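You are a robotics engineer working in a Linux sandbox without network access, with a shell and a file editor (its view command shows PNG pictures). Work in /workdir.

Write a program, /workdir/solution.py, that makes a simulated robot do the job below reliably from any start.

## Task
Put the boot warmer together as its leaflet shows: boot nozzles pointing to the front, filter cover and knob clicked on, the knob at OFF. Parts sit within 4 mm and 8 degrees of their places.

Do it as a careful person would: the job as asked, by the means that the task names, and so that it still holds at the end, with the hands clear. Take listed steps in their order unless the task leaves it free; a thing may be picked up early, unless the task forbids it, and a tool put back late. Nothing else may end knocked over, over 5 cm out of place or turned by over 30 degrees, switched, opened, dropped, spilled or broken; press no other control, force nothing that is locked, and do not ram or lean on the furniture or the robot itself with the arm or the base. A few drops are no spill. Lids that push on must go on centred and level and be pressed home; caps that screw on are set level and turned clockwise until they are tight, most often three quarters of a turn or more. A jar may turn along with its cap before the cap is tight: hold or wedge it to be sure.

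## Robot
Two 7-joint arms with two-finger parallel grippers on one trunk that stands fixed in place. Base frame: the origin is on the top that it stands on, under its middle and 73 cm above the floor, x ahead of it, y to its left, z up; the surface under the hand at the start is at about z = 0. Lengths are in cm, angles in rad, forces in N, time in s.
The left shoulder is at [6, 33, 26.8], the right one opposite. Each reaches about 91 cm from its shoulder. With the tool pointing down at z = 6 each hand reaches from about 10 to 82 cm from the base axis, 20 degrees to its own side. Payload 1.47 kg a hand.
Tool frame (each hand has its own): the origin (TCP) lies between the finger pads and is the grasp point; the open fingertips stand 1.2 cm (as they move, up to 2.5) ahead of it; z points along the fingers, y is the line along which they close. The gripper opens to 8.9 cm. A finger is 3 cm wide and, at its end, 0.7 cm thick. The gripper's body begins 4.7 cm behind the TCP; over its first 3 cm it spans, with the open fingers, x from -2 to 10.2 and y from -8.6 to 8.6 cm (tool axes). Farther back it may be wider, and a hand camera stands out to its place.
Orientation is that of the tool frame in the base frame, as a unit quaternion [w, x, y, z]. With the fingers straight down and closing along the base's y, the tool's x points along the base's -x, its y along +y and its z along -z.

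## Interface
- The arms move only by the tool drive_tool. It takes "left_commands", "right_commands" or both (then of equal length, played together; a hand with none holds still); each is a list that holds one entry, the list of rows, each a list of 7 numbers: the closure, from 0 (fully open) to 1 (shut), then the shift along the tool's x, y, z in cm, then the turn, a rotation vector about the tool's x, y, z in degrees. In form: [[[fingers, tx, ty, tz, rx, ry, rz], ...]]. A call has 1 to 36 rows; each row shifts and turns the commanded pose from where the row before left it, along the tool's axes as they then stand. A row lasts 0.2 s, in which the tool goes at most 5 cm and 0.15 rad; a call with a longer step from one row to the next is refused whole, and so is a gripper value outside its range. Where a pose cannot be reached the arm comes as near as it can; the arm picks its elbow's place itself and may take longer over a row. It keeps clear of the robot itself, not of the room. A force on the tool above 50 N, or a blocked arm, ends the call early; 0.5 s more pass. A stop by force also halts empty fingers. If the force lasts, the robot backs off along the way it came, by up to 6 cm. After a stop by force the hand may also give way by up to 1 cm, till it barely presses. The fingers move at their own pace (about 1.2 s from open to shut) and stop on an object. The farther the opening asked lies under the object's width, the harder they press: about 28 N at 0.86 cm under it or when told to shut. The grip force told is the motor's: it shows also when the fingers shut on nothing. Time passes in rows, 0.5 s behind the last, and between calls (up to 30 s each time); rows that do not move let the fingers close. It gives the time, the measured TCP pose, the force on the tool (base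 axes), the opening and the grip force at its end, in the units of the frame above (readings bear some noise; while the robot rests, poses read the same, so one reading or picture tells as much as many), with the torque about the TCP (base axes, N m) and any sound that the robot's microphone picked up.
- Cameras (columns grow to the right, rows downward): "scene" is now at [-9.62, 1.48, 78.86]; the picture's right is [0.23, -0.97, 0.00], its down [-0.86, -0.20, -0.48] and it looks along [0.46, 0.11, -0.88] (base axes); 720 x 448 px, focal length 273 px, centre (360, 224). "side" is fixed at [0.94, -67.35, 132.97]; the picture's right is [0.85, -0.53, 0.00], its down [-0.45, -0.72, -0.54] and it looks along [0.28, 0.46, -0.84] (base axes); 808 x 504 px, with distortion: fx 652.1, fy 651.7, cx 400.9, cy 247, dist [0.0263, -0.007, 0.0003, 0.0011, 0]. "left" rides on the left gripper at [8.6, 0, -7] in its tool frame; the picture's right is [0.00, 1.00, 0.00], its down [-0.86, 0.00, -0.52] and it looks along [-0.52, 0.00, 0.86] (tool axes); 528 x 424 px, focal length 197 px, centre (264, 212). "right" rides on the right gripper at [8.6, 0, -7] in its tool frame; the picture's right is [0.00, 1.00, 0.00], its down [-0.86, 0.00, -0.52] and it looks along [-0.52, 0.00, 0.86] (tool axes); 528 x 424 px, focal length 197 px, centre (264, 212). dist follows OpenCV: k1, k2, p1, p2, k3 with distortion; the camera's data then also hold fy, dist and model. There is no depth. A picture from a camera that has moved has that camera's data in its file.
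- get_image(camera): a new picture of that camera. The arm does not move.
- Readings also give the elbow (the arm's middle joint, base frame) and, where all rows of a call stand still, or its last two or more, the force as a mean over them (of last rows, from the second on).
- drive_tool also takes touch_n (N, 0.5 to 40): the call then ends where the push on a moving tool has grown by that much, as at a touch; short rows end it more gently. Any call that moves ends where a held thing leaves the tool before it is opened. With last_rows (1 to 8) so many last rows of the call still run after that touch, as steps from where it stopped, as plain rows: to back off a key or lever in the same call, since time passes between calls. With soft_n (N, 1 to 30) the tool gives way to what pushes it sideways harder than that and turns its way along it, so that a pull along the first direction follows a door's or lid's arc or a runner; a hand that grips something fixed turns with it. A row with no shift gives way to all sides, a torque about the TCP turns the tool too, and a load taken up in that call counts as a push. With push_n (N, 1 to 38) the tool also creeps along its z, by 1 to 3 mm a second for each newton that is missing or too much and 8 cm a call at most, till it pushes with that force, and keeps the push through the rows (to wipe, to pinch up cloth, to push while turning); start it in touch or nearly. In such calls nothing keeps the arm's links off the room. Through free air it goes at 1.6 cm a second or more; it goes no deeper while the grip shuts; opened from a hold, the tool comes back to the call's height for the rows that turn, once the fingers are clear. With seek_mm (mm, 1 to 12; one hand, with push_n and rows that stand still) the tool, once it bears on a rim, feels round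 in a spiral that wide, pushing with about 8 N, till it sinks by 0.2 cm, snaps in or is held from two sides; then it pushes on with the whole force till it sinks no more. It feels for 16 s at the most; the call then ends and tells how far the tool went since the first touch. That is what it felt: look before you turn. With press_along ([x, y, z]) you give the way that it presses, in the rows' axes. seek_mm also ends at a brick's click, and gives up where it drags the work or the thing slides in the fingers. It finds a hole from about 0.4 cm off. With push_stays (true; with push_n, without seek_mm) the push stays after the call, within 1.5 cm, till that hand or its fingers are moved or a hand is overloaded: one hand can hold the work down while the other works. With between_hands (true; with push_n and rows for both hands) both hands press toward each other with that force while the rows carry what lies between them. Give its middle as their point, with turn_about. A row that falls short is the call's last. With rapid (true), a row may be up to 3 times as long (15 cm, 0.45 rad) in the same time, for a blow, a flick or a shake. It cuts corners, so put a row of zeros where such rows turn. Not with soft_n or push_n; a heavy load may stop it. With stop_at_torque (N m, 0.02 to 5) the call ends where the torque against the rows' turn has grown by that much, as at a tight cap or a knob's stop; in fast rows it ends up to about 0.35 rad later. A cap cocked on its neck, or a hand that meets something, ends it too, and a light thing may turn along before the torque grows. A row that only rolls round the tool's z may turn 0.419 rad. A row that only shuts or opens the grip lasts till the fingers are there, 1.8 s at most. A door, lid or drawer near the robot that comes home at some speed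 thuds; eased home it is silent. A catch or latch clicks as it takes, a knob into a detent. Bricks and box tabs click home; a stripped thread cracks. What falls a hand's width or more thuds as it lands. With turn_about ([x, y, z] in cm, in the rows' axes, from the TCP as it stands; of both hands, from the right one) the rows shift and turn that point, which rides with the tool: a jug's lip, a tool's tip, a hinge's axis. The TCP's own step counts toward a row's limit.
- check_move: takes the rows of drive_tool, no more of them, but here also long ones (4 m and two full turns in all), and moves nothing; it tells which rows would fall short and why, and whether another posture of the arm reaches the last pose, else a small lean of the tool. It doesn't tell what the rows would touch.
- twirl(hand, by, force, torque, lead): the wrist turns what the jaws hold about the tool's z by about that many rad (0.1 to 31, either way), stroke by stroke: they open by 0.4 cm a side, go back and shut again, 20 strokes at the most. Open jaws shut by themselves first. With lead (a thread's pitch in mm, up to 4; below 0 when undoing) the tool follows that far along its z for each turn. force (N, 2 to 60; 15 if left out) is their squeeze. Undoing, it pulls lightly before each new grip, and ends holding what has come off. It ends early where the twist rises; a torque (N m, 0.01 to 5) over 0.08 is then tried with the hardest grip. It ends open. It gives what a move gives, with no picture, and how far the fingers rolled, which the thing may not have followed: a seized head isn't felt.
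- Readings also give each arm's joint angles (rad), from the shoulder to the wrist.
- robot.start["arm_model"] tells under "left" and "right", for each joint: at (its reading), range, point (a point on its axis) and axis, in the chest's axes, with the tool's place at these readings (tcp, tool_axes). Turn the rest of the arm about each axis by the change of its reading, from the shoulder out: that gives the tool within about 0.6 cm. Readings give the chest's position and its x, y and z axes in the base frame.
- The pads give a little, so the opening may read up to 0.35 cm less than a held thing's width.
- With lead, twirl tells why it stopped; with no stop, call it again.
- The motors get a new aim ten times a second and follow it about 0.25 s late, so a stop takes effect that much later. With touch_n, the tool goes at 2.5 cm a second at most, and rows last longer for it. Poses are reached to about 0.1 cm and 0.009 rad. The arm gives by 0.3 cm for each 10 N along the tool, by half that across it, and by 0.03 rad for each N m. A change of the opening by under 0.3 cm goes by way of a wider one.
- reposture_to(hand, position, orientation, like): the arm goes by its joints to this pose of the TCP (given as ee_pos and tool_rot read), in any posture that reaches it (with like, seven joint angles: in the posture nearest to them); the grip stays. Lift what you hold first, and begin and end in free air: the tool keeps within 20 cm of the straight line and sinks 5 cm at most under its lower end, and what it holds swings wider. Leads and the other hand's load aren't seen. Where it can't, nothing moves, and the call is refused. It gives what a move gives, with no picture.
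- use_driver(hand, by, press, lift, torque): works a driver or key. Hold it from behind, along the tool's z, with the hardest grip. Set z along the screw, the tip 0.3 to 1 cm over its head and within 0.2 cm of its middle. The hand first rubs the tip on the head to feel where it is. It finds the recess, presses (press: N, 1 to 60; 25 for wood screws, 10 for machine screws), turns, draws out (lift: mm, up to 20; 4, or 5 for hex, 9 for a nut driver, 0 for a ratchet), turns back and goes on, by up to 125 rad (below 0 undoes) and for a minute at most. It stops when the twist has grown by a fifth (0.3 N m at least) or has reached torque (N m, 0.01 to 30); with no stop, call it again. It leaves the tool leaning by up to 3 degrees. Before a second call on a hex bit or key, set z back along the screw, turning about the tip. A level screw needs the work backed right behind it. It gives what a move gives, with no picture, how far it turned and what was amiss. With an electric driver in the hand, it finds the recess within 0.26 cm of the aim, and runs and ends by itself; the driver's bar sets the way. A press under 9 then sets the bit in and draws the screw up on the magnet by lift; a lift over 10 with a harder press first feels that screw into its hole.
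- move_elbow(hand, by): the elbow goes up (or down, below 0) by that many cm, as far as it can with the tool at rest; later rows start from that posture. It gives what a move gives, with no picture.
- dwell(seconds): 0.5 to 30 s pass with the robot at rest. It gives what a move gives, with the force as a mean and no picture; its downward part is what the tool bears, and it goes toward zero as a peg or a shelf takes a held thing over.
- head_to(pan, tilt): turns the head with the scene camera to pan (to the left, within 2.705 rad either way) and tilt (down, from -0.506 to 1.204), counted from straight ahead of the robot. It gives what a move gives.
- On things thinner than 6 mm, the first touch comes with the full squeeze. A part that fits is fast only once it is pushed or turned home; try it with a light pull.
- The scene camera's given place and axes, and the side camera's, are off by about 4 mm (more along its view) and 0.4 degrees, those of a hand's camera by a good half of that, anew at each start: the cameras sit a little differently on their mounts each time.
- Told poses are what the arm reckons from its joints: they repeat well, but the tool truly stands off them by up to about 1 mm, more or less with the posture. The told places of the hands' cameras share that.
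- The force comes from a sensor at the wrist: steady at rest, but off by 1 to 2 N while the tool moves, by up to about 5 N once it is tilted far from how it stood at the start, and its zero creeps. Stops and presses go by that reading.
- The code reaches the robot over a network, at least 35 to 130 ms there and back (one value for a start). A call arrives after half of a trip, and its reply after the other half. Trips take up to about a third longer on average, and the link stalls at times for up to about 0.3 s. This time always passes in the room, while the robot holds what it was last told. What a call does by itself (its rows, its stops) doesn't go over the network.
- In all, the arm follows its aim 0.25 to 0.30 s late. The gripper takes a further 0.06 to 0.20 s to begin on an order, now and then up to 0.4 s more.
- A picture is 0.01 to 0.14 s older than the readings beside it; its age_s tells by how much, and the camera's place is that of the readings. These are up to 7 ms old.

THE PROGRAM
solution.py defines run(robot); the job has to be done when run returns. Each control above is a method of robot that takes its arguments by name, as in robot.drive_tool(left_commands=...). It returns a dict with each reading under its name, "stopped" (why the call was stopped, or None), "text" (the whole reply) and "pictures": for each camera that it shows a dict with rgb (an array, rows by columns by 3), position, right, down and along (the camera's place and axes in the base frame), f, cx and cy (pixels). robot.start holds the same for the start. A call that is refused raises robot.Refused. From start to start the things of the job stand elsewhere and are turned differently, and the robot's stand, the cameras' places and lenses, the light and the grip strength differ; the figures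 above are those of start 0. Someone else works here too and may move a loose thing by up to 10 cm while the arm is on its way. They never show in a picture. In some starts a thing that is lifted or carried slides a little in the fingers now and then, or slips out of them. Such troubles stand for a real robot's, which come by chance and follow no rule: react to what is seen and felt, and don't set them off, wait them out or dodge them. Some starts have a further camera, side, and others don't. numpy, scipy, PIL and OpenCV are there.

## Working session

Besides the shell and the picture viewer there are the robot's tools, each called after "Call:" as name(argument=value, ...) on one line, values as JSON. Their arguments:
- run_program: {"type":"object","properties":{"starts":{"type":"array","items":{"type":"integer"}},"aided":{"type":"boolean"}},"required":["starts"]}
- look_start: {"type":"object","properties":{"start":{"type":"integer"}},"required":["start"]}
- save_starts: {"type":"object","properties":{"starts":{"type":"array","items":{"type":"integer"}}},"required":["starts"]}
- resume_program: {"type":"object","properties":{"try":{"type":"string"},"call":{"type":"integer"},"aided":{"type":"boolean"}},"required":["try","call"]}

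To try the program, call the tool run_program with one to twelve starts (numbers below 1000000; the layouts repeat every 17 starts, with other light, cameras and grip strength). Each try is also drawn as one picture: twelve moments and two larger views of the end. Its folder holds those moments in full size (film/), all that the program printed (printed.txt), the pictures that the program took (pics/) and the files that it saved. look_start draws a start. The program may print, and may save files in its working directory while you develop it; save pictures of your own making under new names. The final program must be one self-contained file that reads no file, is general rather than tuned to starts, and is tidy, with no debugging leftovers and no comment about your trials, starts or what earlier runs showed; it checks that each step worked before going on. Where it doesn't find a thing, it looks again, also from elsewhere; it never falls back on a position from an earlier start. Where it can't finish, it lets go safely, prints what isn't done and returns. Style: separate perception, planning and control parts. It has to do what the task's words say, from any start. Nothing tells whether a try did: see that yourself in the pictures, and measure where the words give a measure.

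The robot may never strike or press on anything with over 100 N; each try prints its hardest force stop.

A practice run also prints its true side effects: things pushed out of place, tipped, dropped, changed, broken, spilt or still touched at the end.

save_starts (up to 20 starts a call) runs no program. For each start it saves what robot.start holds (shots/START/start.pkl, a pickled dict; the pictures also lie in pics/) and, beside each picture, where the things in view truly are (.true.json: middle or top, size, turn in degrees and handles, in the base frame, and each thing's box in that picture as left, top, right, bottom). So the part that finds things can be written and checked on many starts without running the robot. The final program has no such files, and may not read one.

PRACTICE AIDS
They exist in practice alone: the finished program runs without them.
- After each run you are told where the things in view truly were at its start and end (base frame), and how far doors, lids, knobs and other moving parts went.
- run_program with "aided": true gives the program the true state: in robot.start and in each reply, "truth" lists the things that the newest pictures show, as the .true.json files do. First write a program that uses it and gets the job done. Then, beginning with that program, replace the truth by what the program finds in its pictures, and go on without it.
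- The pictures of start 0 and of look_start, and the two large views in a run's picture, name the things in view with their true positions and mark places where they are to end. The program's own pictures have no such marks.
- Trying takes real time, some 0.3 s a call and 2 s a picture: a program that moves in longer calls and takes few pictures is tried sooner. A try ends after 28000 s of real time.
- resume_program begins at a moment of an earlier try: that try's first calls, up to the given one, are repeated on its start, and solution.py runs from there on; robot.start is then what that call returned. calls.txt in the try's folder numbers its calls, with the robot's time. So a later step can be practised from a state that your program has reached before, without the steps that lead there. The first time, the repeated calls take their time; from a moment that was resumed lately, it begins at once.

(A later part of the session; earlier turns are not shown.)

```bash
cd /workdir && sed -n 430,830p src/s20_perception.py
```

```text
        """The height of the table, the board or the base under some points."""
        tops = BOARD_BOXES.at(self.board) + BASE_BOXES.at(self.base)
        above = points * [1, 1, 0] + [0, 0, 0.6], points * [1, 1, 0] + [0, 0, 4]
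        return BOARD_TOP * (tops.distance(above[0]) < 0) + BASE_TOP * (tops.distance(above[1]) < 0)

    def can_bear(self, skin, without):
        """Whether a part could rest so: touching something, above the ground, and in the base only at its openings."""
        openings = boxes_of(Thing(place.kind, self.base @ place.pose) for place in PLACES)
        in_base = (BASE_BOXES.at(self.base).distance(skin) < -0.8) & (openings.distance(skin) > 0.8)
        in_ground = skin[:, 2] < np.minimum(self.height(skin), BOARD_TOP) - 0.4
        return not (in_base | in_ground).any() and (self.ground + self.solids(without)).distance(skin).min() < 0.9


def find_clutter(views, scene):
    """Boxes over whatever else lies on the table: spots where no view shows the table's colour or a part's."""
    step = 2.0
    grid = apply(scene.board, ground_grid((-45, 45), (-95, 95), step))
    foreign, count = mosaic(views, grid, lambda view: 1 - view.share("table", *PART_COLOURS[:3]), scene.solids())
    flat = grid.reshape(-1, 3)
    open_ground = (scene.table.distance(flat - Z) < -0.9) & (BOARD_BOXES.at(scene.board).distance(flat) > 2)
    spots = (foreign > 0.6) & (count > 1) & open_ground.reshape(count.shape)
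    labels, _ = ndimage.label(ndimage.binary_dilation(spots))
    spans = [(a.start, a.stop - 1, b.start, b.stop - 1) for k, (a, b) in enumerate(ndimage.find_objects(labels), 1)
             if (spots & (labels == k)).sum() > 1]
    return Boxes.spanning(*[(-45 + step * x0, -45 + step * x1, -95 + step * y0, -95 + step * y1, 0, 7)
                            for x0, x1, y0, y1 in spans]).at(scene.board)


# ---- Loose parts ---------------------------------------------------------------------

class Votes:
    """For each part's colour, a grid of how well the views agree that something of that colour is there."""

    STEP = 0.6

    def __init__(self, views, scene, low, high):
        self.low = np.array(low, float)
        axes = [np.arange(a, b, self.STEP, dtype=np.float32) for a, b in zip(low, high)]
        grid = np.stack(np.meshgrid(*axes, indexing="ij"), -1)
        self.columns = grid[:, :, 0].astype(float)
        points = grid.reshape(-1, 3)
        total, count = np.zeros((len(points), len(PART_COLOURS)), np.float32), np.zeros(len(points), np.float32)
        for view in views:
            evidence, depth = self._evidence(view, scene)
            pixels, distance = view.project(points)
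            seen = np.nonzero(view.frames(pixels, distance))[0]
            column, row = pixels[seen].round().astype(int).T
            free = distance[seen] < depth[row, column] + 0.3
            total[seen[free]] += evidence[row[free], column[free]]
            count[seen[free]] += 1
        self.grids = {colour: (total[:, k] / (count + 0.5)).reshape(grid.shape[:3])
                      for k, colour in enumerate(PART_COLOURS)}

    @staticmethod
    def _evidence(view, scene):
        """For each pixel: whether it shows each colour rather than what is known to lie there, and how far that is."""
        column, row = np.meshgrid(*(np.arange(1, n, 3) - c for n, c in zip(view.size, view.centre)))
        rays = np.stack([column, row, np.full(row.shape, view.focal)], -1).reshape(-1, 3) / view.focal
        layers = [scene.table, BOARD_BOXES.at(scene.board) + CRADLES.at(scene.board), BASE_BOXES.at(scene.base),
                  view.robot + (COLUMNS + MAST + LEAFLET_BOXES.at(scene.leaflet)).grown(0.2) + scene.clutter
                  + boxes_of(scene.loose + scene.assembled())]
        rays = rays @ view.pose[:3, :3].T
        depths = np.array([boxes.depth(view.eye, rays) for boxes in layers] + [np.full(len(rays), 1e3)])
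        table, wood, dark, grey, white = (view.likeness(name) for name in ("table", "wood", "dark", "grey", "white"))
        known = np.zeros_like(table)
        anything = np.maximum.reduce([table, wood, grey, white])
        for k, likeness in enumerate((table, wood, dark, anything, anything)):
            there = cv2.dilate((depths.argmin(0) == k).reshape(row.shape).astype(np.uint8), np.ones((2, 2), np.uint8))
            known = np.maximum(known, likeness * cv2.resize(there, tuple(view.size), interpolation=cv2.INTER_NEAREST))
        own = np.stack([grey, np.maximum(white, 0.4 * grey), view.likeness("teal"), view.likeness("orange")], -1)
        evidence = (own - known[..., None]) / (np.maximum(own.max(2), known) + 0.05)[..., None]
        evidence[..., 1] = np.where(known > 0.5 * grey, evidence[..., 1], np.maximum(evidence[..., 1], 0))
        depth = cv2.resize(depths.min(0).reshape(row.shape), tuple(view.size), interpolation=cv2.INTER_NEAREST)
        return np.where(evidence < 0, 2 * evidence, evidence), depth

    def fill(self, kind, attitude, positions):
        """The mean vote over a part's skin, for one attitude at many positions. Tops show their colour best."""
        grid, skin = self.grids[kind.colour], apply(attitude, kind.skin)
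        on_top = kind.boxes.at(attitude).distance(skin + 0.4 * Z) > 0
        weights = np.where(on_top, 1, 0.5 * (skin[:, 2] > skin[:, 2].min() + 0.5) * (kind.colour != "white"))
        cells = np.rint((positions[:, None] + skin[weights > 0] - self.low) / self.STEP).astype(np.int32)
        votes = grid[tuple(np.clip(cells[..., k], 0, grid.shape[k] - 1) for k in range(3))]
        return votes @ weights[weights > 0] / weights.sum()

    def fill_at(self, kind, T):
        return self.fill(kind, T, np.zeros((1, 3)))[0]

    def positions(self, colour, scene, highest):
        """The points of the ground, up to some height, over which something of that colour may be."""
        columns = self.columns.reshape(-1, 3)
        ground = scene.height(columns).reshape(*self.columns.shape[:2], 1)
        over = self.low[2] + self.STEP * np.arange(self.grids[colour].shape[2]) - ground
        votes = ndimage.uniform_filter(self.grids[colour], (3, 3, 1) if colour == "grey" else (2, 2, 1))
        peaks = np.where((over > 1) & (ground <= highest), votes, -1).max(2)
        off_table = (scene.table.distance(columns - 2 * Z) > 0) | (scene.wall.distance(columns) < 3)
        peaks[off_table.reshape(peaks.shape)] = -1
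        lowest = max(min(0.3, 0.6 * peaks.max()), np.sort(peaks, None)[-min(1800, peaks.size)])
        spots = self.columns[ndimage.binary_dilation(peaks > lowest)]
        levels = [np.c_[spots[:, :2], scene.height(spots + offset)] for offset in (0 * X, 2 * X, -2 * X, 2 * Y, -2 * Y)]
        positions = np.unique(np.concatenate(levels).round(2), axis=0)
        return positions[positions[:, 2] <= highest]

    def guesses(self, kind, attitudes, positions, solids, count, least):
        """The poses that the votes favour: at some places, and a few at each."""
        fills = np.array([self.fill(kind, attitude, positions) for attitude in attitudes])
        alike = (np.array(attitudes)[:, None] @ np.array(kind.symmetries))[..., :3, :3]
        chosen, tries = [], np.zeros(len(positions))
        while len(chosen) < count and fills.size and fills.max() > least:
            a, p = np.unravel_index(fills.argmax(), fills.shape)
            near = np.linalg.norm(positions - positions[p], axis=1) < 2.5
            T = shift(*positions[p]) @ attitudes[a]
            if kind.boxes.clearance(T[None], solids, 1)[0] > -1.0:
                chosen.append((fills[a, p], T))
                tries[near] += 1
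            else:
                near = np.linalg.norm(positions - positions[p], axis=1) < 1.3
            fills[np.ix_(np.einsum("asij,ij->as", alike, alike[a, 0]).max(1) > 2.85, near)] = -1
            fills[:, tries >= 3] = -1
        return chosen


def headings_of(kind, rest):
    """A way of resting at each heading, leaving out those that look alike."""
    attitudes, step = [], 5 if kind.boxes.halves.max() > 6 else 10
    for yaw in range(0, 360, step):
        T = turn(Z, yaw) @ rest
        alike = (T @ np.array(kind.symmetries))[:, :3, :3]
        if not any(np.einsum("sij,ij->s", alike, known[:3, :3]).max() > 2.995 for known in attitudes):
            attitudes.append(T)
    return attitudes


def leanings_of(kind):
    """Ways of resting with one side propped up, the middle over the origin."""
    leanings = []
    for rest, axis, angle in itertools.product(kind.rests, (X, Y), (-40, -20, 20, 40)):
        T = turn(axis, angle) @ rest
        x, y, _ = apply(T, kind.shape.middle)
        leanings.append(shift(-x, -y, -apply(T, kind.shape.vertices)[:, 2].min()) @ T)
    return leanings


def tracers_for(kind, T, views, blockers, count=6):
    """Tracers in the views that show a part best."""
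    points = apply(T, kind.skin[::7])
    blockers = blockers.near(points.mean(0), 40)
    worth = [view.sees(points, blockers).mean() / np.linalg.norm(view.eye - points.mean(0)) for view in views]
    return [Tracer(kind.shape, views[k], blockers, kind.colour)
            for k in np.argsort(worth)[::-1][:count] if worth[k] > 0]


def settled(kind, T, scene):
    """The pose next to T in which a part rests flat on the ground."""
    downs = np.array([-(rest @ S)[2, :3] for rest in kind.rests for S in kind.symmetries])
    T = aligned(T, downs[(downs @ T[2, :3]).argmin()], -Z, kind.shape.middle)
    ground = scene.height(apply(T, kind.mass_centre)[None])[0]
    return shift(z=ground - apply(T, kind.shape.vertices)[:, 2].min()) @ T


def fit_loose(kind, guess, views, scene, without=None, reaches=(3, 2, 1.5)):
    """A loose part's fit. It is taken to rest flat unless the pictures speak clearly against that."""
    tracers = tracers_for(kind, guess, views, scene.solids(without).grown(-0.1))
    if not tracers:
        return Fit(guess, 0, 0)
    free = fit(tracers, guess, stiffness((1, 1, 0.5), (8, 8, 15)), reaches + (1.5,))
    flat = fit(tracers, settled(kind, free.pose, scene), stiffness((1, 1, 0.02), (0.2, 0.2, 15)), (3, 2, 1.5))
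    skin = apply(free.pose, kind.skin)
    ground = scene.height(skin)
    uneven = np.ptp(ground) or ground.max() > BOARD_TOP
    free.doubt = 10 if uneven else 0.15 * flat.points + 15
    return free if free.merit > flat.merit and scene.can_bear(skin, without) else flat


def credit(found, tracers):
    """A fit's merit, less what the colours inside its outline say against it."""
    return found.merit - 0.6 * sum(tracer.strays(found.pose) for tracer in tracers)


def small_changes(kind):
    """Shifts along a part's axes and rolls about its length, of the sizes by which outlines can mislead."""
    changes = [shift(*d * axis) for axis in np.eye(3) for d in (-1.3, -0.6, 0.6, 1.3)]
    changes += [shift(*d * kind.long_axis) for d in (-2.2, 2.2)] + [turn(kind.long_axis, a) for a in (-30, -14, 14, 30)]
    return [shift(*kind.shape.middle) @ change @ shift(*-kind.shape.middle) for change in changes]


def ways_round(kind, T, scene):
    """The other ways in which a part may lie where T has it: as its body lies there, or flat on the ground."""
    others = [T @ S for S in kind.lookalikes]
    others += [settled(kind, other, scene) for other in [*others, aligned(T, Z, Z, kind.shape.middle)]]
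    return distinct(kind, [T, *others], 1.0, 30)[1:]


def polish(kind, T, views, scene, without=None):
    """The best fit around a pose, with the part that way round or any other. The poorer it is, the wider the search."""
    tracers = tracers_for(kind, T, views, scene.solids(without).grown(-0.1), 4)
    if not tracers:
        return Fit(T, 0, 0)

    @cache
    def appeal(found):
        return credit(found, tracers) + 0.08 * found.points * (found.pose[2, 2] > 0.9)

    def best_of(found, count=1):
        return sorted(found, key=appeal, reverse=True)[:count]

    def refit(guess, reaches=(4, 3, 2, 1.5)):
        return fit(tracers, guess, stiffness((1, 1, 0.5), (8, 8, 15)), reaches)

    def climb(found):
        for _ in range(3):
            last, (found,) = found, best_of([found] + [refit(found.pose @ C) for C in small_changes(kind)])
            if appeal(found) - appeal(last) < 0.03 * found.points:
                break
        return found

    fits = [climb(refit(T))]
    for _ in range(3):
        own, = best_of(fits)
        ways = ways_round(kind, own.pose, scene)
        plain = own.quality > 0.55 and own.pose[2, 2] > 0.9
        rivals = [rival for rival in best_of(map(refit, ways), 3) if not plain or rival.quality > 0.7 * own.quality]
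        if credit(own, tracers) < 0.12 * own.points:
            rivals += best_of((refit(guess, (14, 10, 7, 5, 3, 2, 1.5)) for guess in [own.pose, *ways]), 2)
        fits += map(climb, rivals)
        if appeal(best_of(fits)[0]) - appeal(own) < 0.03 * own.points:
            break
    guesses = distinct(kind, [T] + [found.pose for found in best_of(fits, 3)], 0.15, 3)
    best, = best_of(fit_loose(kind, guess, views, scene, without) for guess in guesses)
    return oriented(kind, best, T, views, scene.solids(without))


def distinct(kind, poses, least_distance, least_angle):
    """Some poses of a part, without those that are much the same as an earlier one."""
    kept = []
    for T in poses:
        apart = (separation(kind.nearest_twin(T, known), known, kind.shape.middle) for known in kept)
        if all(distance > least_distance or angle > least_angle for distance, angle in apart):
            kept.append(T)
    return kept


def other_way_round(kind, T, views, blockers):
    """The pose of a part that the views show to be another way round than T, or None.

    One view is readily believed, as it only leads to a closer look.
    """
    tracers = [Tracer(kind.shape, view, blockers.near(T[:3, 3], 30), kind.colour) for view in views]
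    own, *others = (fit(tracers, T @ S, stiffness(0.5, 5), (5, 3, 2, 1.5, 1.5)) for S in [pose(), *kind.lookalikes])
    best = max(others, key=lambda found: credit(found, tracers))
    margin = (0.02 if len(views) == 1 else 0.09) * (own.points + 30)
    return best.pose if best.quality > SURE and credit(best, tracers) > credit(own, tracers) + margin else None


def redness(points, views, blockers):
    """How much redder than the others each of a grid's points looks, the nearest views counting most."""
    total, weight = np.zeros(points.shape[:2]), np.full(points.shape[:2], 1e-12)
    for view in views:
        seen = view.sees(points.reshape(-1, 3), blockers).reshape(total.shape)
        if seen.mean() > 0.5:
            red, green, _ = np.moveaxis(np.log(sample(view.sharp, view.project(points)[0]) + 4), -1, 0)
            worth = seen / np.linalg.norm(view.eye - points[0, 0]) ** 3
            total, weight = total + worth * (red - green - np.median((red - green)[seen])), weight + worth
    return total / weight


def pointer_of(T, views, blockers):
    """The angle about the knob's axis at which the red bar on its top points, or None."""
    views = [view for view in views if unit(view.eye - T[:3, 3]) @ T[:3, 2] > 0.3]
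    strip = ground_grid((0.4, 1.21), (-0.4, 0.41), 0.05, 1.95)
    spokes = np.array([apply(T @ turn(Z, angle), strip[:, 8]) for angle in range(0, 360, 3)])
    profile = ndimage.gaussian_filter1d(redness(spokes, views, blockers).mean(1), 2, mode="wrap")
    if profile.max() < 0.04:
        return None
    rough = 3.0 * profile.argmax()
    red = redness(apply(T @ turn(Z, rough), strip), views, blockers)
    red = np.maximum(red - 0.35 * red.max(1).mean(), 0) + 1e-9
    ridge, weight = (red * strip[..., 1]).sum(1) / red.sum(1), red.sum(1) / red.sum(1).mean()
    line = np.c_[np.ones(len(ridge)), strip[:, 0, 0]]
    through_axis = (min(np.linalg.norm(view.eye - T[:3, 3]) for view in views) / 40) ** 2
    _, slope = np.linalg.solve((line.T * weight) @ line + np.diag([through_axis, 0]), line.T @ (weight * ridge))
    return rough + np.degrees(np.arctan(slope))


def oriented(kind, found, reference, views, blockers):
    """Settles what outlines leave open: the knob goes by its pointer, a symmetric part by the reference."""
    T = kind.nearest_twin(found.pose, reference)
    angle = pointer_of(T, views, blockers) if kind is KNOB else None
    return replace(found, pose=T if angle is None else T @ turn(Z, angle))


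def find_parts(views, scene, wanted, low, high, thorough=False):
    """Searches a region for the wanted kinds of parts, adds its finds to the scene, and gives what is still wanted.

    A thorough search also takes in the top of the base, and parts that lean on something.
    """
    votes, wanted, candidates = Votes(views, scene, low, high), list(wanted), []
    solids = scene.solids()
    tall = solids[solids.poses[:, 2, 3] > 2.5]
    for kind in dict.fromkeys(wanted):
        positions = votes.positions(kind.colour, scene, 10 if thorough else 2)
        count, least = 3 * wanted.count(kind) + 6, -0.2 if thorough else 0.05
        guesses = [guess for rest in kind.rests + (leanings_of(kind) if thorough else [])
                   for guess in votes.guesses(kind, headings_of(kind, rest), positions, tall, count, least)]
        for _, guess in sorted(guesses, key=lambda pair: -pair[0])[:count * (6 if thorough else 3)]:
            tracers = tracers_for(kind, guess, views, solids.grown(-0.1), 4)
            if tracers:
                candidates.append((kind, fit(tracers, guess, stiffness((1, 1, 0.5), (6, 6, 15)), (4, 3, 2, 1.5))))
    for kind, found in sorted(candidates, key=lambda pair: -pair[1].merit):
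        free = kind.boxes.clearance(found.pose[None], boxes_of(scene.loose) + tall, 1)[0] > -0.6
        if kind in wanted and free and found.quality > 0.22:
            found = polish(kind, found.pose, views, scene)
            if found.quality > SURE and found.quality + votes.fill_at(kind, found.pose) > 0.4:
                scene.loose.append(Thing(kind, found.pose))
                wanted.remove(kind)
    return wanted


# ---- Keeping track ---------------------------------------------------------------------

def in_sight(thing, views, blockers):
    """Whether some view shows most of a thing, as far as it stands out of what holds it."""
    points = apply(thing.pose, thing.kind.skin[::5])
    points = points[blockers.distance(points) > 0]
    return any(np.linalg.norm(view.eye - thing.middle) < 55 and view.sees(points, blockers).sum() > 0.75 * len(points)
               for view in views)


def colour_vote(thing, views, scene):
    """How well the colours agree that a thing is there, where they would otherwise show what lies behind it."""
    others = replace(scene, loose=[other for other in scene.loose if other is not thing])
    skin = apply(thing.pose, thing.kind.skin)
    return Votes(views, others, skin.min(0) - 1, skin.max(0) + 1).fill_at(thing.kind, thing.pose)


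def missing_from(views, scene, things):
    """Which of some loose things aren't where the views should show them."""
    return [thing for thing in things if in_sight(thing, views, scene.solids(thing))
            and fit_loose(thing.kind, thing.pose, views, scene, thing).quality < FAIR]


def confirmed(thing, views, scene):
    """A loose thing's pose by some new views, or None if it isn't where it was.

    Views from one side can mislead about depth, so they overrule an inspection only if they speak clearly against it.
    """
    kind = thing.kind
    found = polish(kind, thing.pose, views, scene, thing)
    distance, angle = separation(found.pose, thing.pose, kind.shape.middle)
    change = max(distance / 0.8, angle / (25 if kind is KNOB else 10))
    tracers = tracers_for(kind, thing.pose, views, scene.solids(thing).grown(-0.1))
    if thing.inspected and tracers and (change > 0.4 or found.quality < SURE):
        unmoved = fit(tracers, thing.pose, stiffness(0.03, 0.3), (3, 2, 1.5))
        if unmoved.quality > max(LIKELY, 0.55 * found.quality):
            return unmoved.pose
    return found.pose if found.quality > SURE and change < 1 else None


def fit_held(kind, guess, views, blockers):
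    """A part between the fingers of the first view's hand: it may have slid along the pads, or turned on them."""
    tracers = [Tracer(kind.shape, view, blockers.near(guess[:3, 3], 30), kind.colour) for view in views]
    belief = stiffness((0.5, 0.15, 0.5), (2, 8, 2), views[0].tool[:3, :3])
    pads = views[0].tool @ shift(z=1.5)
    angles = (0, -12, 12) if len(views) == 1 else (0, -7, 7, -15, 15, -25, 25)
    slips = [shift(x, 0, z) @ turn(Y, angle) for x in (0, -0.6, 0.6) for z in (0, -0.6, 0.6, 1.3) for angle in angles]
    fits = [fit(tracers, pads @ slip @ inverse(pads) @ guess, belief, (5, 3, 2, 1.5, 1.5)) for slip in slips]

    def appeal(found):
        distance, angle = separation(found.pose, guess, kind.shape.middle)
        slip = (distance + angle / 12) / len(views) ** 2
        return credit(found, tracers) - found.points * (0.03 * slip + 0.1 * min(slip, 0.6))

    return oriented(kind, max(fits, key=appeal), guess, views, Boxes())


def fit_standing(kind, guess, views, blockers):
    """A part that has been put in its place, or nearly. One view can't tell its height well, several can."""
    tracers = [Tracer(kind.shape, view, blockers, kind.colour) for view in views]
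    heights, play = ((0, 0.5, 1.0), 0.2) if len(views) > 1 else ((0,), 0.03)
    fits = [fit(tracers, shift(z=z) @ guess, stiffness((0.2, 0.2, play), 1.5), (4, 3, 2, 1.5, 1.5)) for z in heights]
    return oriented(kind, max(fits, key=lambda found: found.merit), guess, views, blockers)


def follow_base(views, scene, load=Boxes()):
    """The base where it was last seen, or a little off."""
    blockers = (boxes_of(scene.loose + scene.assembled()) + load).grown(0.15)
    tracers = [Tracer(BASE, view, blockers, "grey") for view in views]
    belief = stiffness((0.3, 0.3, 0.03), (0.05, 0.05, 1.5))
    found = fit(tracers, scene.base, belief)
    if found.quality > 0.55 or found.points < 60:
        return found
    around = [fit(tracers, scene.base @ shift(x, y), belief) for x, y in itertools.product((-0.7, 0, 0.7), repeat=2)]
    best = max(around, key=lambda other: other.merit)
    return best if best.quality > found.quality + 0.1 else found
```

```bash
cd /workdir && cat src/s10_models.py; cat dev/pics.py; ls runs/025_start344
```

```text
# ======================================================================================
# Models: the parts, the base, the things around them, and the hand
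# ======================================================================================

PLUG = 2.2  # length of every square plug
BASE_TOP = 7.0
BOARD_TOP = 1.2


@dataclass(eq=False)
class Kind:
    """A kind of part. Its frame has the origin at the foot, and the base's axes once it is fitted.

    The first of its boxes is its body. A grip is (closing axis, width, drawback, points of the part that may lie
    between the pads, the best first).
    """
    name: str
    colour: str
    shape: Shape
    boxes: Boxes
    symmetries: list
    grips: list
    mass_centre: tuple
    skin: np.ndarray = field(init=False)
    rests: list = field(init=False)
    lookalikes: list = field(init=False)

    def __post_init__(self):
        self.skin = self.boxes.grown(-0.15).surface(0.9)
        self.rests = self._resting_poses()
        self.lookalikes = self._lookalikes()

    @property
    def long_axis(self):
        return np.eye(3)[np.ptp(self.shape.vertices, axis=0).argmax()]

    def nearest_twin(self, T, reference):
        """Of the poses that look like T, the one turned least from the reference."""
        return max((T @ S for S in self.symmetries), key=lambda twin: np.sum(twin[:3, :3] * reference[:3, :3]))

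    def _resting_poses(self):
        """The poses in which the part can lie on level ground, its middle over the origin."""
        vertices, rests = self.shape.vertices, []
        hull = ConvexHull(vertices)
        planes = hull.equations[np.unique(hull.equations.round(2), axis=0, return_index=True)[1]]
        for plane in sorted(planes, key=lambda p: p[2]):
            down = plane[:3]
            T = turn(X, 180) if down[2] > 0.999 else aligned(pose(), down, -Z, (0, 0, 0))
            foot = apply(T, vertices[vertices @ down + plane[3] > -0.06])[:, :2]
            margin = -(ConvexHull(foot, qhull_options="QJ").equations @ [*apply(T, self.mass_centre)[:2], 1]).max()
            known = any((R @ S)[2, :3] @ -down > 0.95 for R in rests for S in self.symmetries)
            if margin > 0.15 and not known:
                x, y, _ = apply(T, self.shape.middle)
                rests.append(shift(-x, -y, -apply(T, vertices)[:, 2].min()) @ T)
        return rests

    def _lookalikes(self):
        """The other ways round in which the body fills much the same room: end for end, or rolled."""
        body, turns = self.boxes.poses[0], [pose()]
        for flip, roll in itertools.product((0, 180), (0, 90, 180, 270)):
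            R = turn(np.roll(self.long_axis, 1), flip) @ turn(self.long_axis, roll)
            if not any(np.allclose((known @ S)[:3, :3], R[:3, :3]) for known in turns for S in self.symmetries):
                turns.append(R)
        return [body @ R @ inverse(body) for R in turns[1:]]


def row_of(count, pitch, along, middle, u, v):
    return [(np.array(middle) + along * pitch * (i - (count - 1) / 2), u, v) for i in range(count)]


def plug_rings(half):
    return [(0, half - 0.08, half - 0.08, 0.12), (0.15, half, half, 0.12), (PLUG, half, half, 0.12)]


def spins(count):
    return [turn(Z, 360 * k / count) for k in range(count)]


def tube(name, colour, half, plug, length):
    wall, mouth, floor = half - 0.03, plug + 0.14, plug + 0.04
    shape = Shape(plug_rings(plug) + [(PLUG, wall, wall, 0.4), (length, wall, wall, 0.4),
                                      (length, mouth, mouth, 0.05), (length - PLUG - 0.2, floor, floor, 0.05)],
                  creases=(3, 4, 5, 6))
    points = [(0, 0, length - depth) for depth in (2.4, 1.5, 3.6, 4.8, 6.0, 7.0)]
    return Kind(name, colour, shape,
                Boxes.spanning((-half, half, -half, half, PLUG, length), (-plug, plug, -plug, plug, 0, PLUG)),
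                spins(4), [(X, 2 * half, 0, points), (Y, 2 * half, 0, points)], (0, 0, length / 2))


BOOT_TUBE = tube("boot tube", "grey", 2.1, 1.69, 10.8)
GLOVE_TUBE = tube("glove tube", "teal", 1.5, 1.1, 9.6)
PADDLE = Kind(
    "glove paddle", "teal",
    Shape(plug_rings(1.1) + [(PLUG, 1.5, 1.5, 0.3), (2.75, 1.5, 1.5, 0.3), (4.8, 0.9, 2.6, 0.85),
                             (8.0, 0.9, 2.6, 0.85), (9.0, 0.8, 2.1, 0.75), (9.5, 0.52, 1.07, 0.45)],
          creases=(3,), steps=4,
          patches=[p for s in (1, -1) for p in row_of(4, 0.8, Z, (s * 0.91, 0, 6.4), (0, s * 1.4, 0), (0, 0, 0.16))]),
    Boxes.spanning((-0.9, 0.9, -2.6, 2.6, 4.2, 8.7), (-0.8, 0.8, -1.8, 1.8, 8.7, 9.5),
                   (-1.4, 1.4, -1.7, 1.7, PLUG, 4.2), (-1.1, 1.1, -1.1, 1.1, 0, PLUG)),
    spins(2),
    [(X, 1.8, 0, [(0, 0, 6.6), (0, 0, 7.6)]), (Y, 5.2, 1, [(0, 0, 6.4), (0, 0, 7.2), (0, 0, 5.6)]),
     (X, 2.2, 3, [(0, 0, 0.6)]), (Y, 2.2, 3, [(0, 0, 0.6)])],
    (0, 0, 4.9))
NOZZLE = Kind(
    "boot nozzle", "orange",
    Shape(plug_rings(1.69) + [(PLUG, 2.1, 2.1, 0.3), (3.46, 2.1, 2.1, 0.3), (4.6, 4.46, 2.3, 2.2, -1.6),
                              (5.72, 4.7, 2.3, 2.25, -1.95), (6.52, 4.44, 2.06, 2.0, -1.78),
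                              (7.0, 3.3, 1.22, 1.1, -1.83)],
          creases=(3,), steps=5, patches=row_of(5, 1.1, X, (-1.84, 0, 7.01), (0.2, 0, 0), (0, 0.7, 0))),
    Boxes.spanning((-6.6, 2.8, -1.5, 1.5, 4.4, 6.7), (-5.2, 2.0, -2.3, 2.3, 4.1, 7.0),
                   (-2.1, 2.1, -2.1, 2.1, PLUG, 4.1), (-1.7, 1.7, -1.7, 1.7, 0, PLUG)),
    spins(1),
    [(Y, 4.6, 0, [(-0.5, 0, 4.7), (-0.5, 0, 5.4), (-1.8, 0, 5.2), (-3.0, 0, 5.2)]), (Z, 7.0, 2, [(-0.3, 0, 3.5)])],
    (-1.0, 0, 4.1))
FILTER = Kind(
    "air filter", "white",
    Shape([(0, 0.7, 3.3, 0.07), (5, 0.7, 3.3, 0.07)], creases=(0, 1),
          patches=[p for s in (1, -1) for p in row_of(7, 0.8, Y, (s * 0.71, 0, 2.5), (0, s * 0.28, 0), (0, 0, 1.9))]),
    Boxes.spanning((-0.7, 0.7, -3.3, 3.3, 0, 5)),
    spins(2) + [shift(z=5) @ turn(axis, 180) for axis in (X, Y)],
    [(X, 1.4, 0, [(0, y, z) for y in (0, 1.5, -1.5) for z in (4.65, 0.35)] + [(0, y, 2.5) for y in (2.3, -2.3)]),
     (Y, 6.6, 1, [(0, 0, z) for z in (4.4, 0.6, 3.5, 1.5, 2.5)]), (Z, 5.0, 1, [(0, y, 2.5) for y in (0, 2, -2)])],
    (0, 0, 2.5))
COVER = Kind(
    "filter cover", "orange",
    Shape([(1.9, 1.12, 3.8, 0.02), (0, 1.12, 3.8, 0.02), (0, 1.5, 4.1, 0.28), (2.0, 1.5, 4.1, 0.28),
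           (2.2, 1.3, 3.9, 0.15)],
          creases=(1, 2), patches=row_of(7, 0.9, Y, (0, 0, 2.21), (0.8, 0, 0), (0, 0.2, 0))),
    Boxes.spanning((-1.5, 1.5, -4.1, 4.1, 0, 2.2)),
    spins(2),
    [(X, 3.0, 0, [(0, y, 1.2) for y in (0, 1.5, -1.5, 3, -3)]), (Y, 8.2, 2, [(0, 0, 1.2)]),
     (Z, 2.2, 1, [(0, y, 1.1) for y in (0, 3, -3)])],
    (0, 0, 1.3))
KNOB = Kind(
    "timer knob", "white",
    Shape([(z, r, r, r) for z, r in ((1.2, 0.4), (0, 0.4), (0, 1.7), (0.4, 1.7), (0.42, 1.44), (1.9, 1.44))],
          creases=(1, 4, 5), steps=5),
    Boxes([turn(Z, a) @ shift(z=0.95) for a in (0, 45, 90, 135)], [(1.45, 0.6, 0.95)] * 4),
    spins(24),
    [(turn(Z, a)[:3, 0], 3.1, 0, [(0, 0, 1.05)]) for a in range(0, 180, 15)],
    (0, 0, 0.9))
TROUGH = Kind(
    "drip trough", "grey",
    Shape([(0, 2.17, 8.97, 0.4), (2.4, 2.2, 9.0, 0.4), (2.4, 1.93, 8.73, 0.2), (0.3, 1.9, 8.7, 0.2)],
          creases=(1, 2, 3)),
    Boxes.spanning((-2.2, 2.2, -9, 9, 0, 2.4)),
    spins(2),
    [(X, 4.4, 0, [(0, y, z) for y in (0, 2, -2, 4, -4, 6.5, -6.5) for z in (1.85, 1.2)]),
     (Z, 2.4, 1, [(0, y, 1.2) for y in (0, 4, -4)])],
    (0, 0, 1.0))
STOCK = [(NOZZLE, 2), (COVER, 1), (PADDLE, 2), (GLOVE_TUBE, 2), (FILTER, 1), (KNOB, 1), (TROUGH, 1), (BOOT_TUBE, 4)]

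# The base's frame lies under its middle: x toward its back, y to the left as seen from its front.
BOOT_SOCKETS = [(6.6, 5.2), (6.6, -5.2)]
GLOVE_SOCKETS = [(1.0, 12.2), (1.0, -12.2)]
FILTER_SLOT, KNOB_PIN, TROUGH_RECESS = (-0.5, 4.2), (-0.5, -5.2), (-6.8, 0.0)
BASE = Shape([(0, 10, 15, 1.2), (BASE_TOP, 10, 15, 1.2)], creases=(1,), steps=4,
             patches=[((*at, BASE_TOP), (a, 0, 0), (0, b, 0)) for at, a, b in
                      [(s, 1.74, 1.74) for s in BOOT_SOCKETS] + [(s, 1.14, 1.14) for s in GLOVE_SOCKETS]
                      + [(TROUGH_RECESS, 2.29, 9.09)]])
BASE_BOXES = Boxes.spanning((-10, 10, -15, 15, 0, BASE_TOP))
BASE_FITTINGS = Boxes.spanning((-1.6, 0.6, 0.5, 7.9, 7, 7.4), (-0.9, -0.1, -5.6, -4.8, 7, 8.1))


@dataclass(eq=False)
class Place:
    """Where a part ends, in the base's frame.

    It slides the last stretch down into or over what holds it. Below the height rim, no rim can stop it any more.
    """
    name: str
    kind: Kind
    pose: np.ndarray
    slide: float = PLUG
    rim: float = 1.2
    below: "Place" = None
    clicks: bool = False

    @property
    def turns(self):
        """The ways round in which the part is right: the knob has its pointer to show OFF."""
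        return [pose()] if self.kind is KNOB else self.kind.symmetries

    def nearest_turn(self, T, reference):
        return T if self.kind is KNOB else self.kind.nearest_twin(T, reference)


def plugged_into_base(name, kind, sockets):
    return [Place(f"{side} {name}", kind, shift(*at, BASE_TOP - PLUG)) for side, at in zip(HANDS, sockets)]


def plugged_into_tubes(name, kind, tubes):
    return [Place(f"{side} {name}", kind, tube.pose @ shift(z=tube.kind.shape.vertices[:, 2].max() - PLUG), below=tube)
            for side, tube in zip(HANDS, tubes)]


LOWER_TUBES = plugged_into_base("lower boot tube", BOOT_TUBE, BOOT_SOCKETS)
UPPER_TUBES = plugged_into_tubes("upper boot tube", BOOT_TUBE, LOWER_TUBES)
GLOVE_TUBES = plugged_into_base("glove tube", GLOVE_TUBE, GLOVE_SOCKETS)
PLACES = [  # in the leaflet's order
    Place("air filter", FILTER, shift(*FILTER_SLOT, BASE_TOP - 3.45), slide=3.85, rim=2.1),
    Place("filter cover", COVER, shift(*FILTER_SLOT, BASE_TOP), slide=1.55, rim=0.3, clicks=True),
    Place("knob", KNOB, shift(*KNOB_PIN, BASE_TOP), slide=1.1, rim=0.4, clicks=True),
    Place("drip trough", TROUGH, shift(*TROUGH_RECESS, BASE_TOP - 1.0), slide=1.0, rim=0.4),
    *LOWER_TUBES,
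    *UPPER_TUBES,
    *plugged_into_tubes("boot nozzle", NOZZLE, UPPER_TUBES),
    *GLOVE_TUBES,
    *plugged_into_tubes("glove paddle", PADDLE, GLOVE_TUBES),
]

BOARD = Shape([(0, 16.5, 44, 0.05), (BOARD_TOP, 16.5, 44, 0.05)])
BOARD_BOXES = Boxes.spanning((-16.5, 16.5, -44, 44, 0, BOARD_TOP))
CRADLES = Boxes([shift(x, side * y, 2.0) for side in (1, -1) for x, y in ((1.1, 22.5), (1.1, 30.5), (2.1, 39.0))],
                [(half, half, 0.8) for _ in range(2) for half in (1.7, 1.7, 2.3)])

# The leaflet is a panel that leans back on a stand. Its frame lies under the panel's lower edge.
LEAFLET_PANEL = shift(z=0.6) @ turn(Y, 30)
LEAFLET = Shape([(0, 0.1, 21, 0.02), (30, 0.1, 21, 0.02)], creases=(1,))
LEAFLET_BOXES = (Boxes.spanning((-0.1, 0.5, -21, 21, 0, 30)).at(LEAFLET_PANEL)
                 + Boxes.spanning((0, 19.3, -21, 21, 0, 0.6), (6, 19.3, -19, 19, 0, 9), (12, 19.3, -19, 19, 9, 20)))

# The robot's own fixed parts: the columns of the arms and the camera mast between them.
COLUMNS = Boxes([shift(6, y, z) @ turn(Z, a) for y in (33, -33) for z in (13, 0.6) for a in (0, 45, 90, 135)],
                [half for _ in range(2) for half in [(4.9, 2.1, 13)] * 4 + [(6.3, 2.6, 0.6)] * 4])
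MAST = (Boxes.spanning((-5, 5, -5, 5, 0, 6), (-12, 6, -4, 4, 6, 13))
        + Boxes.spanning((-2, 2, -2, 2, 0, 75)).at(shift(z=12) @ turn(Y, -14)))

OPEN_GAP = 8.89
CAMERA_MOUNT = pose(Rotation.from_matrix(np.array([[0, 1, 0], [-0.8557, 0, -0.5175], [-0.5175, 0, 0.8557]]).T)
                    .as_matrix(), (8.6, 0, -7))


def fingertip(gap):
    """How far the fingertips stand ahead of the TCP; the fingers swing on links 5.5 cm long."""
    return np.sqrt(5.5 ** 2 - (gap / 2 - 0.9) ** 2) - 3.0


def finger_boxes(gap):
    tip, g = fingertip(gap), gap / 2
    steps = [(1.6, 0.75, 0.7, 0), (1.6, 1.25, 3.6, 0.7), (1.5, 2.4, 5.0, 3.6), (1.5, 3.7, 7.0, 5.0)]
    return Boxes.spanning(*[(-half, half, s * g, s * (g + thick), tip - a, tip - b)
                            for s in (1, -1) for half, thick, a, b in steps])


def palm_boxes(gap):
    wide = max(gap / 2 + 3.9, 5.0)
    return (Boxes.spanning((-1.5, 1.5, -wide, wide, -9.5, -4.7), (-2.1, 2.1, -5.4, 5.4, -7.7, -4.7),
                           (-3.2, 3.2, -5, 5, -11, -7.7), (-3.9, 3.9, -4.3, 4.3, -15, -11))
            + Boxes.spanning((-1.5, 1.5, -1.5, 1.5, -3.3, -0.1)).at(CAMERA_MOUNT)
            + Boxes.spanning((-0.6, 0.6, -0.6, 0.6, 0, 9)).at(shift(9, 0, -9) @ turn(Y, -135)))


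def hand_boxes(gap):
    return finger_boxes(gap) + palm_boxes(gap)

"""pics.py RUN            list;   pics.py RUN n n n [sc=]   montage of a clean run's pictures"""
import sys,glob,json,os,cv2,numpy as np
run=sys.argv[1]; D=f'/workdir/runs/{run}'
calls=[l.split() for l in open(D+'/calls.txt') if 'get_image' in l]
fs=[f for f in sorted(glob.glob(D+'/pics/*.png')) if not os.path.basename(f).startswith('000')]
times={int(c[0]):c[1] for c in calls}; files={int(c[0]):f for c,f in zip(calls,fs)}
opts=dict(a.split('=') for a in sys.argv[2:] if '=' in a); ns=[int(a) for a in sys.argv[2:] if '=' not in a]
if not ns:
    lo,hi=float(opts.get('t0',0)),float(opts.get('t1',1e9)); out=[]
    for n,f in files.items():
        j=json.load(open(f[:-3]+'json')); R=np.array([j['right'],j['down'],j['along']]).T
        M=np.array([[0,1,0],[-0.8557,0,-0.5175],[-0.5175,0,0.8557]]).T; Rt=R@M.T; p=np.array(j['position'])-Rt@[8.6,0,-7]
        if lo<=float(times[n])<=hi: out.append(f"{n}{f.split('_')[-1][0]} t{float(times[n]):.0f} ({p[0]:.1f},{p[1]:.1f},{p[2]:.1f}) s{np.degrees(np.arccos(np.clip(-Rt[2,2],-1,1))):.0f}")
    print(' | '.join(out))
else:
    sc=float(opts.get('sc',1)); g=float(opts.get('gain',1)); ims=[]
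    for n in ns:
        im=cv2.resize(np.clip(cv2.imread(files[n])*g,0,255).astype(np.uint8),None,fx=sc,fy=sc,interpolation=cv2.INTER_CUBIC); cv2.putText(im,f'{n} t{times[n]}',(4,16),0,0.6,(0,255,255),2); ims.append(im)
    k=max(1,int(1600//ims[0].shape[1])); ims+=[ims[0]*0]*(-len(ims)%k)
    cv2.imwrite('/tmp/m.png',np.vstack([np.hstack(ims[i:i+k]) for i in range(0,len(ims),k)]))
calls.txt
film
film.png
pics
printed.txt
solution.py
```

```bash
cd /workdir && python dev/pics.py 025_start344 t0=560 t1=900; python dev/pics.py 025_start344 284 286 295 297 299 336 338 340 370 gain=1.2
```

```text
279l t563 (40.9,7.1,40.7) s0 | 284r t571 (39.8,-36.8,18.7) s0 | 286r t574 (39.8,-36.9,12.4) s0 | 295r t589 (37.9,-33.0,25.2) s20 | 297r t592 (41.7,-36.9,25.2) s20 | 299r t594 (37.9,-40.6,25.3) s20 | 301r t627 (27.5,-54.0,35.2) s4 | 303r t628 (27.5,-31.9,35.2) s4 | 305r t631 (27.5,-9.9,35.2) s4 | 307r t633 (53.7,-7.9,34.0) s6 | 309r t635 (53.8,-27.7,34.0) s6 | 311r t637 (53.8,-47.9,34.1) s6 | 315l t642 (27.5,54.0,35.2) s4 | 317l t644 (27.4,32.0,35.3) s4 | 319l t646 (27.5,10.0,35.2) s4 | 321l t648 (53.8,12.1,34.1) s6 | 323l t650 (53.8,32.0,34.1) s6 | 325l t652 (53.8,52.1,34.1) s6 | 327l t671 (37.2,-3.1,40.6) s20 | 329l t674 (40.5,-2.3,40.9) s6 | 331l t677 (42.9,0.2,40.6) s20 | 336r t705 (36.9,-33.0,24.3) s20 | 338r t707 (40.7,-36.8,24.3) s20 | 340r t709 (36.9,-40.6,24.2) s20 | 342r t742 (27.5,-48.0,35.1) s4 | 344r t744 (27.5,-25.9,35.1) s4 | 346r t746 (27.5,-3.9,35.2) s4 | 348r t748 (53.7,-1.9,34.1) s6 | 350r t750 (53.7,-21.9,34.1) s6 | 352r t752 (53.8,-41.8,34.1) s6 | 355l t756 (27.5,48.0,35.2) s4 | 357l t759 (27.4,26.0,35.2) s4 | 359l t760 (27.5,4.0,35.2) s4 | 361l t762 (53.8,6.1,34.1) s6 | 363l t764 (53.8,26.2,34.2) s6 | 365l t765 (53.7,46.2,34.1) s6 | 370r t803 (36.9,-33.0,24.2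) s20 | 372r t806 (40.7,-36.8,24.3) s20 | 374r t808 (36.9,-40.6,24.3) s20 | 376r t841 (27.5,-59.9,35.1) s4 | 378r t842 (27.5,-38.0,35.2) s4 | 380r t844 (27.5,-16.0,35.1) s4 | 382r t847 (53.7,-13.9,34.1) s6 | 384r t849 (53.8,-33.8,34.0) s6 | 386r t851 (53.7,-53.9,34.1) s6 | 389l t856 (27.4,60.0,35.2) s4 | 391l t858 (27.4,38.0,35.2) s4 | 393l t860 (27.5,16.0,35.2) s4 | 395l t862 (53.7,18.1,34.1) s6 | 397l t864 (53.8,38.0,34.1) s6 | 399l t866 (53.7,58.0,34.1) s6
```

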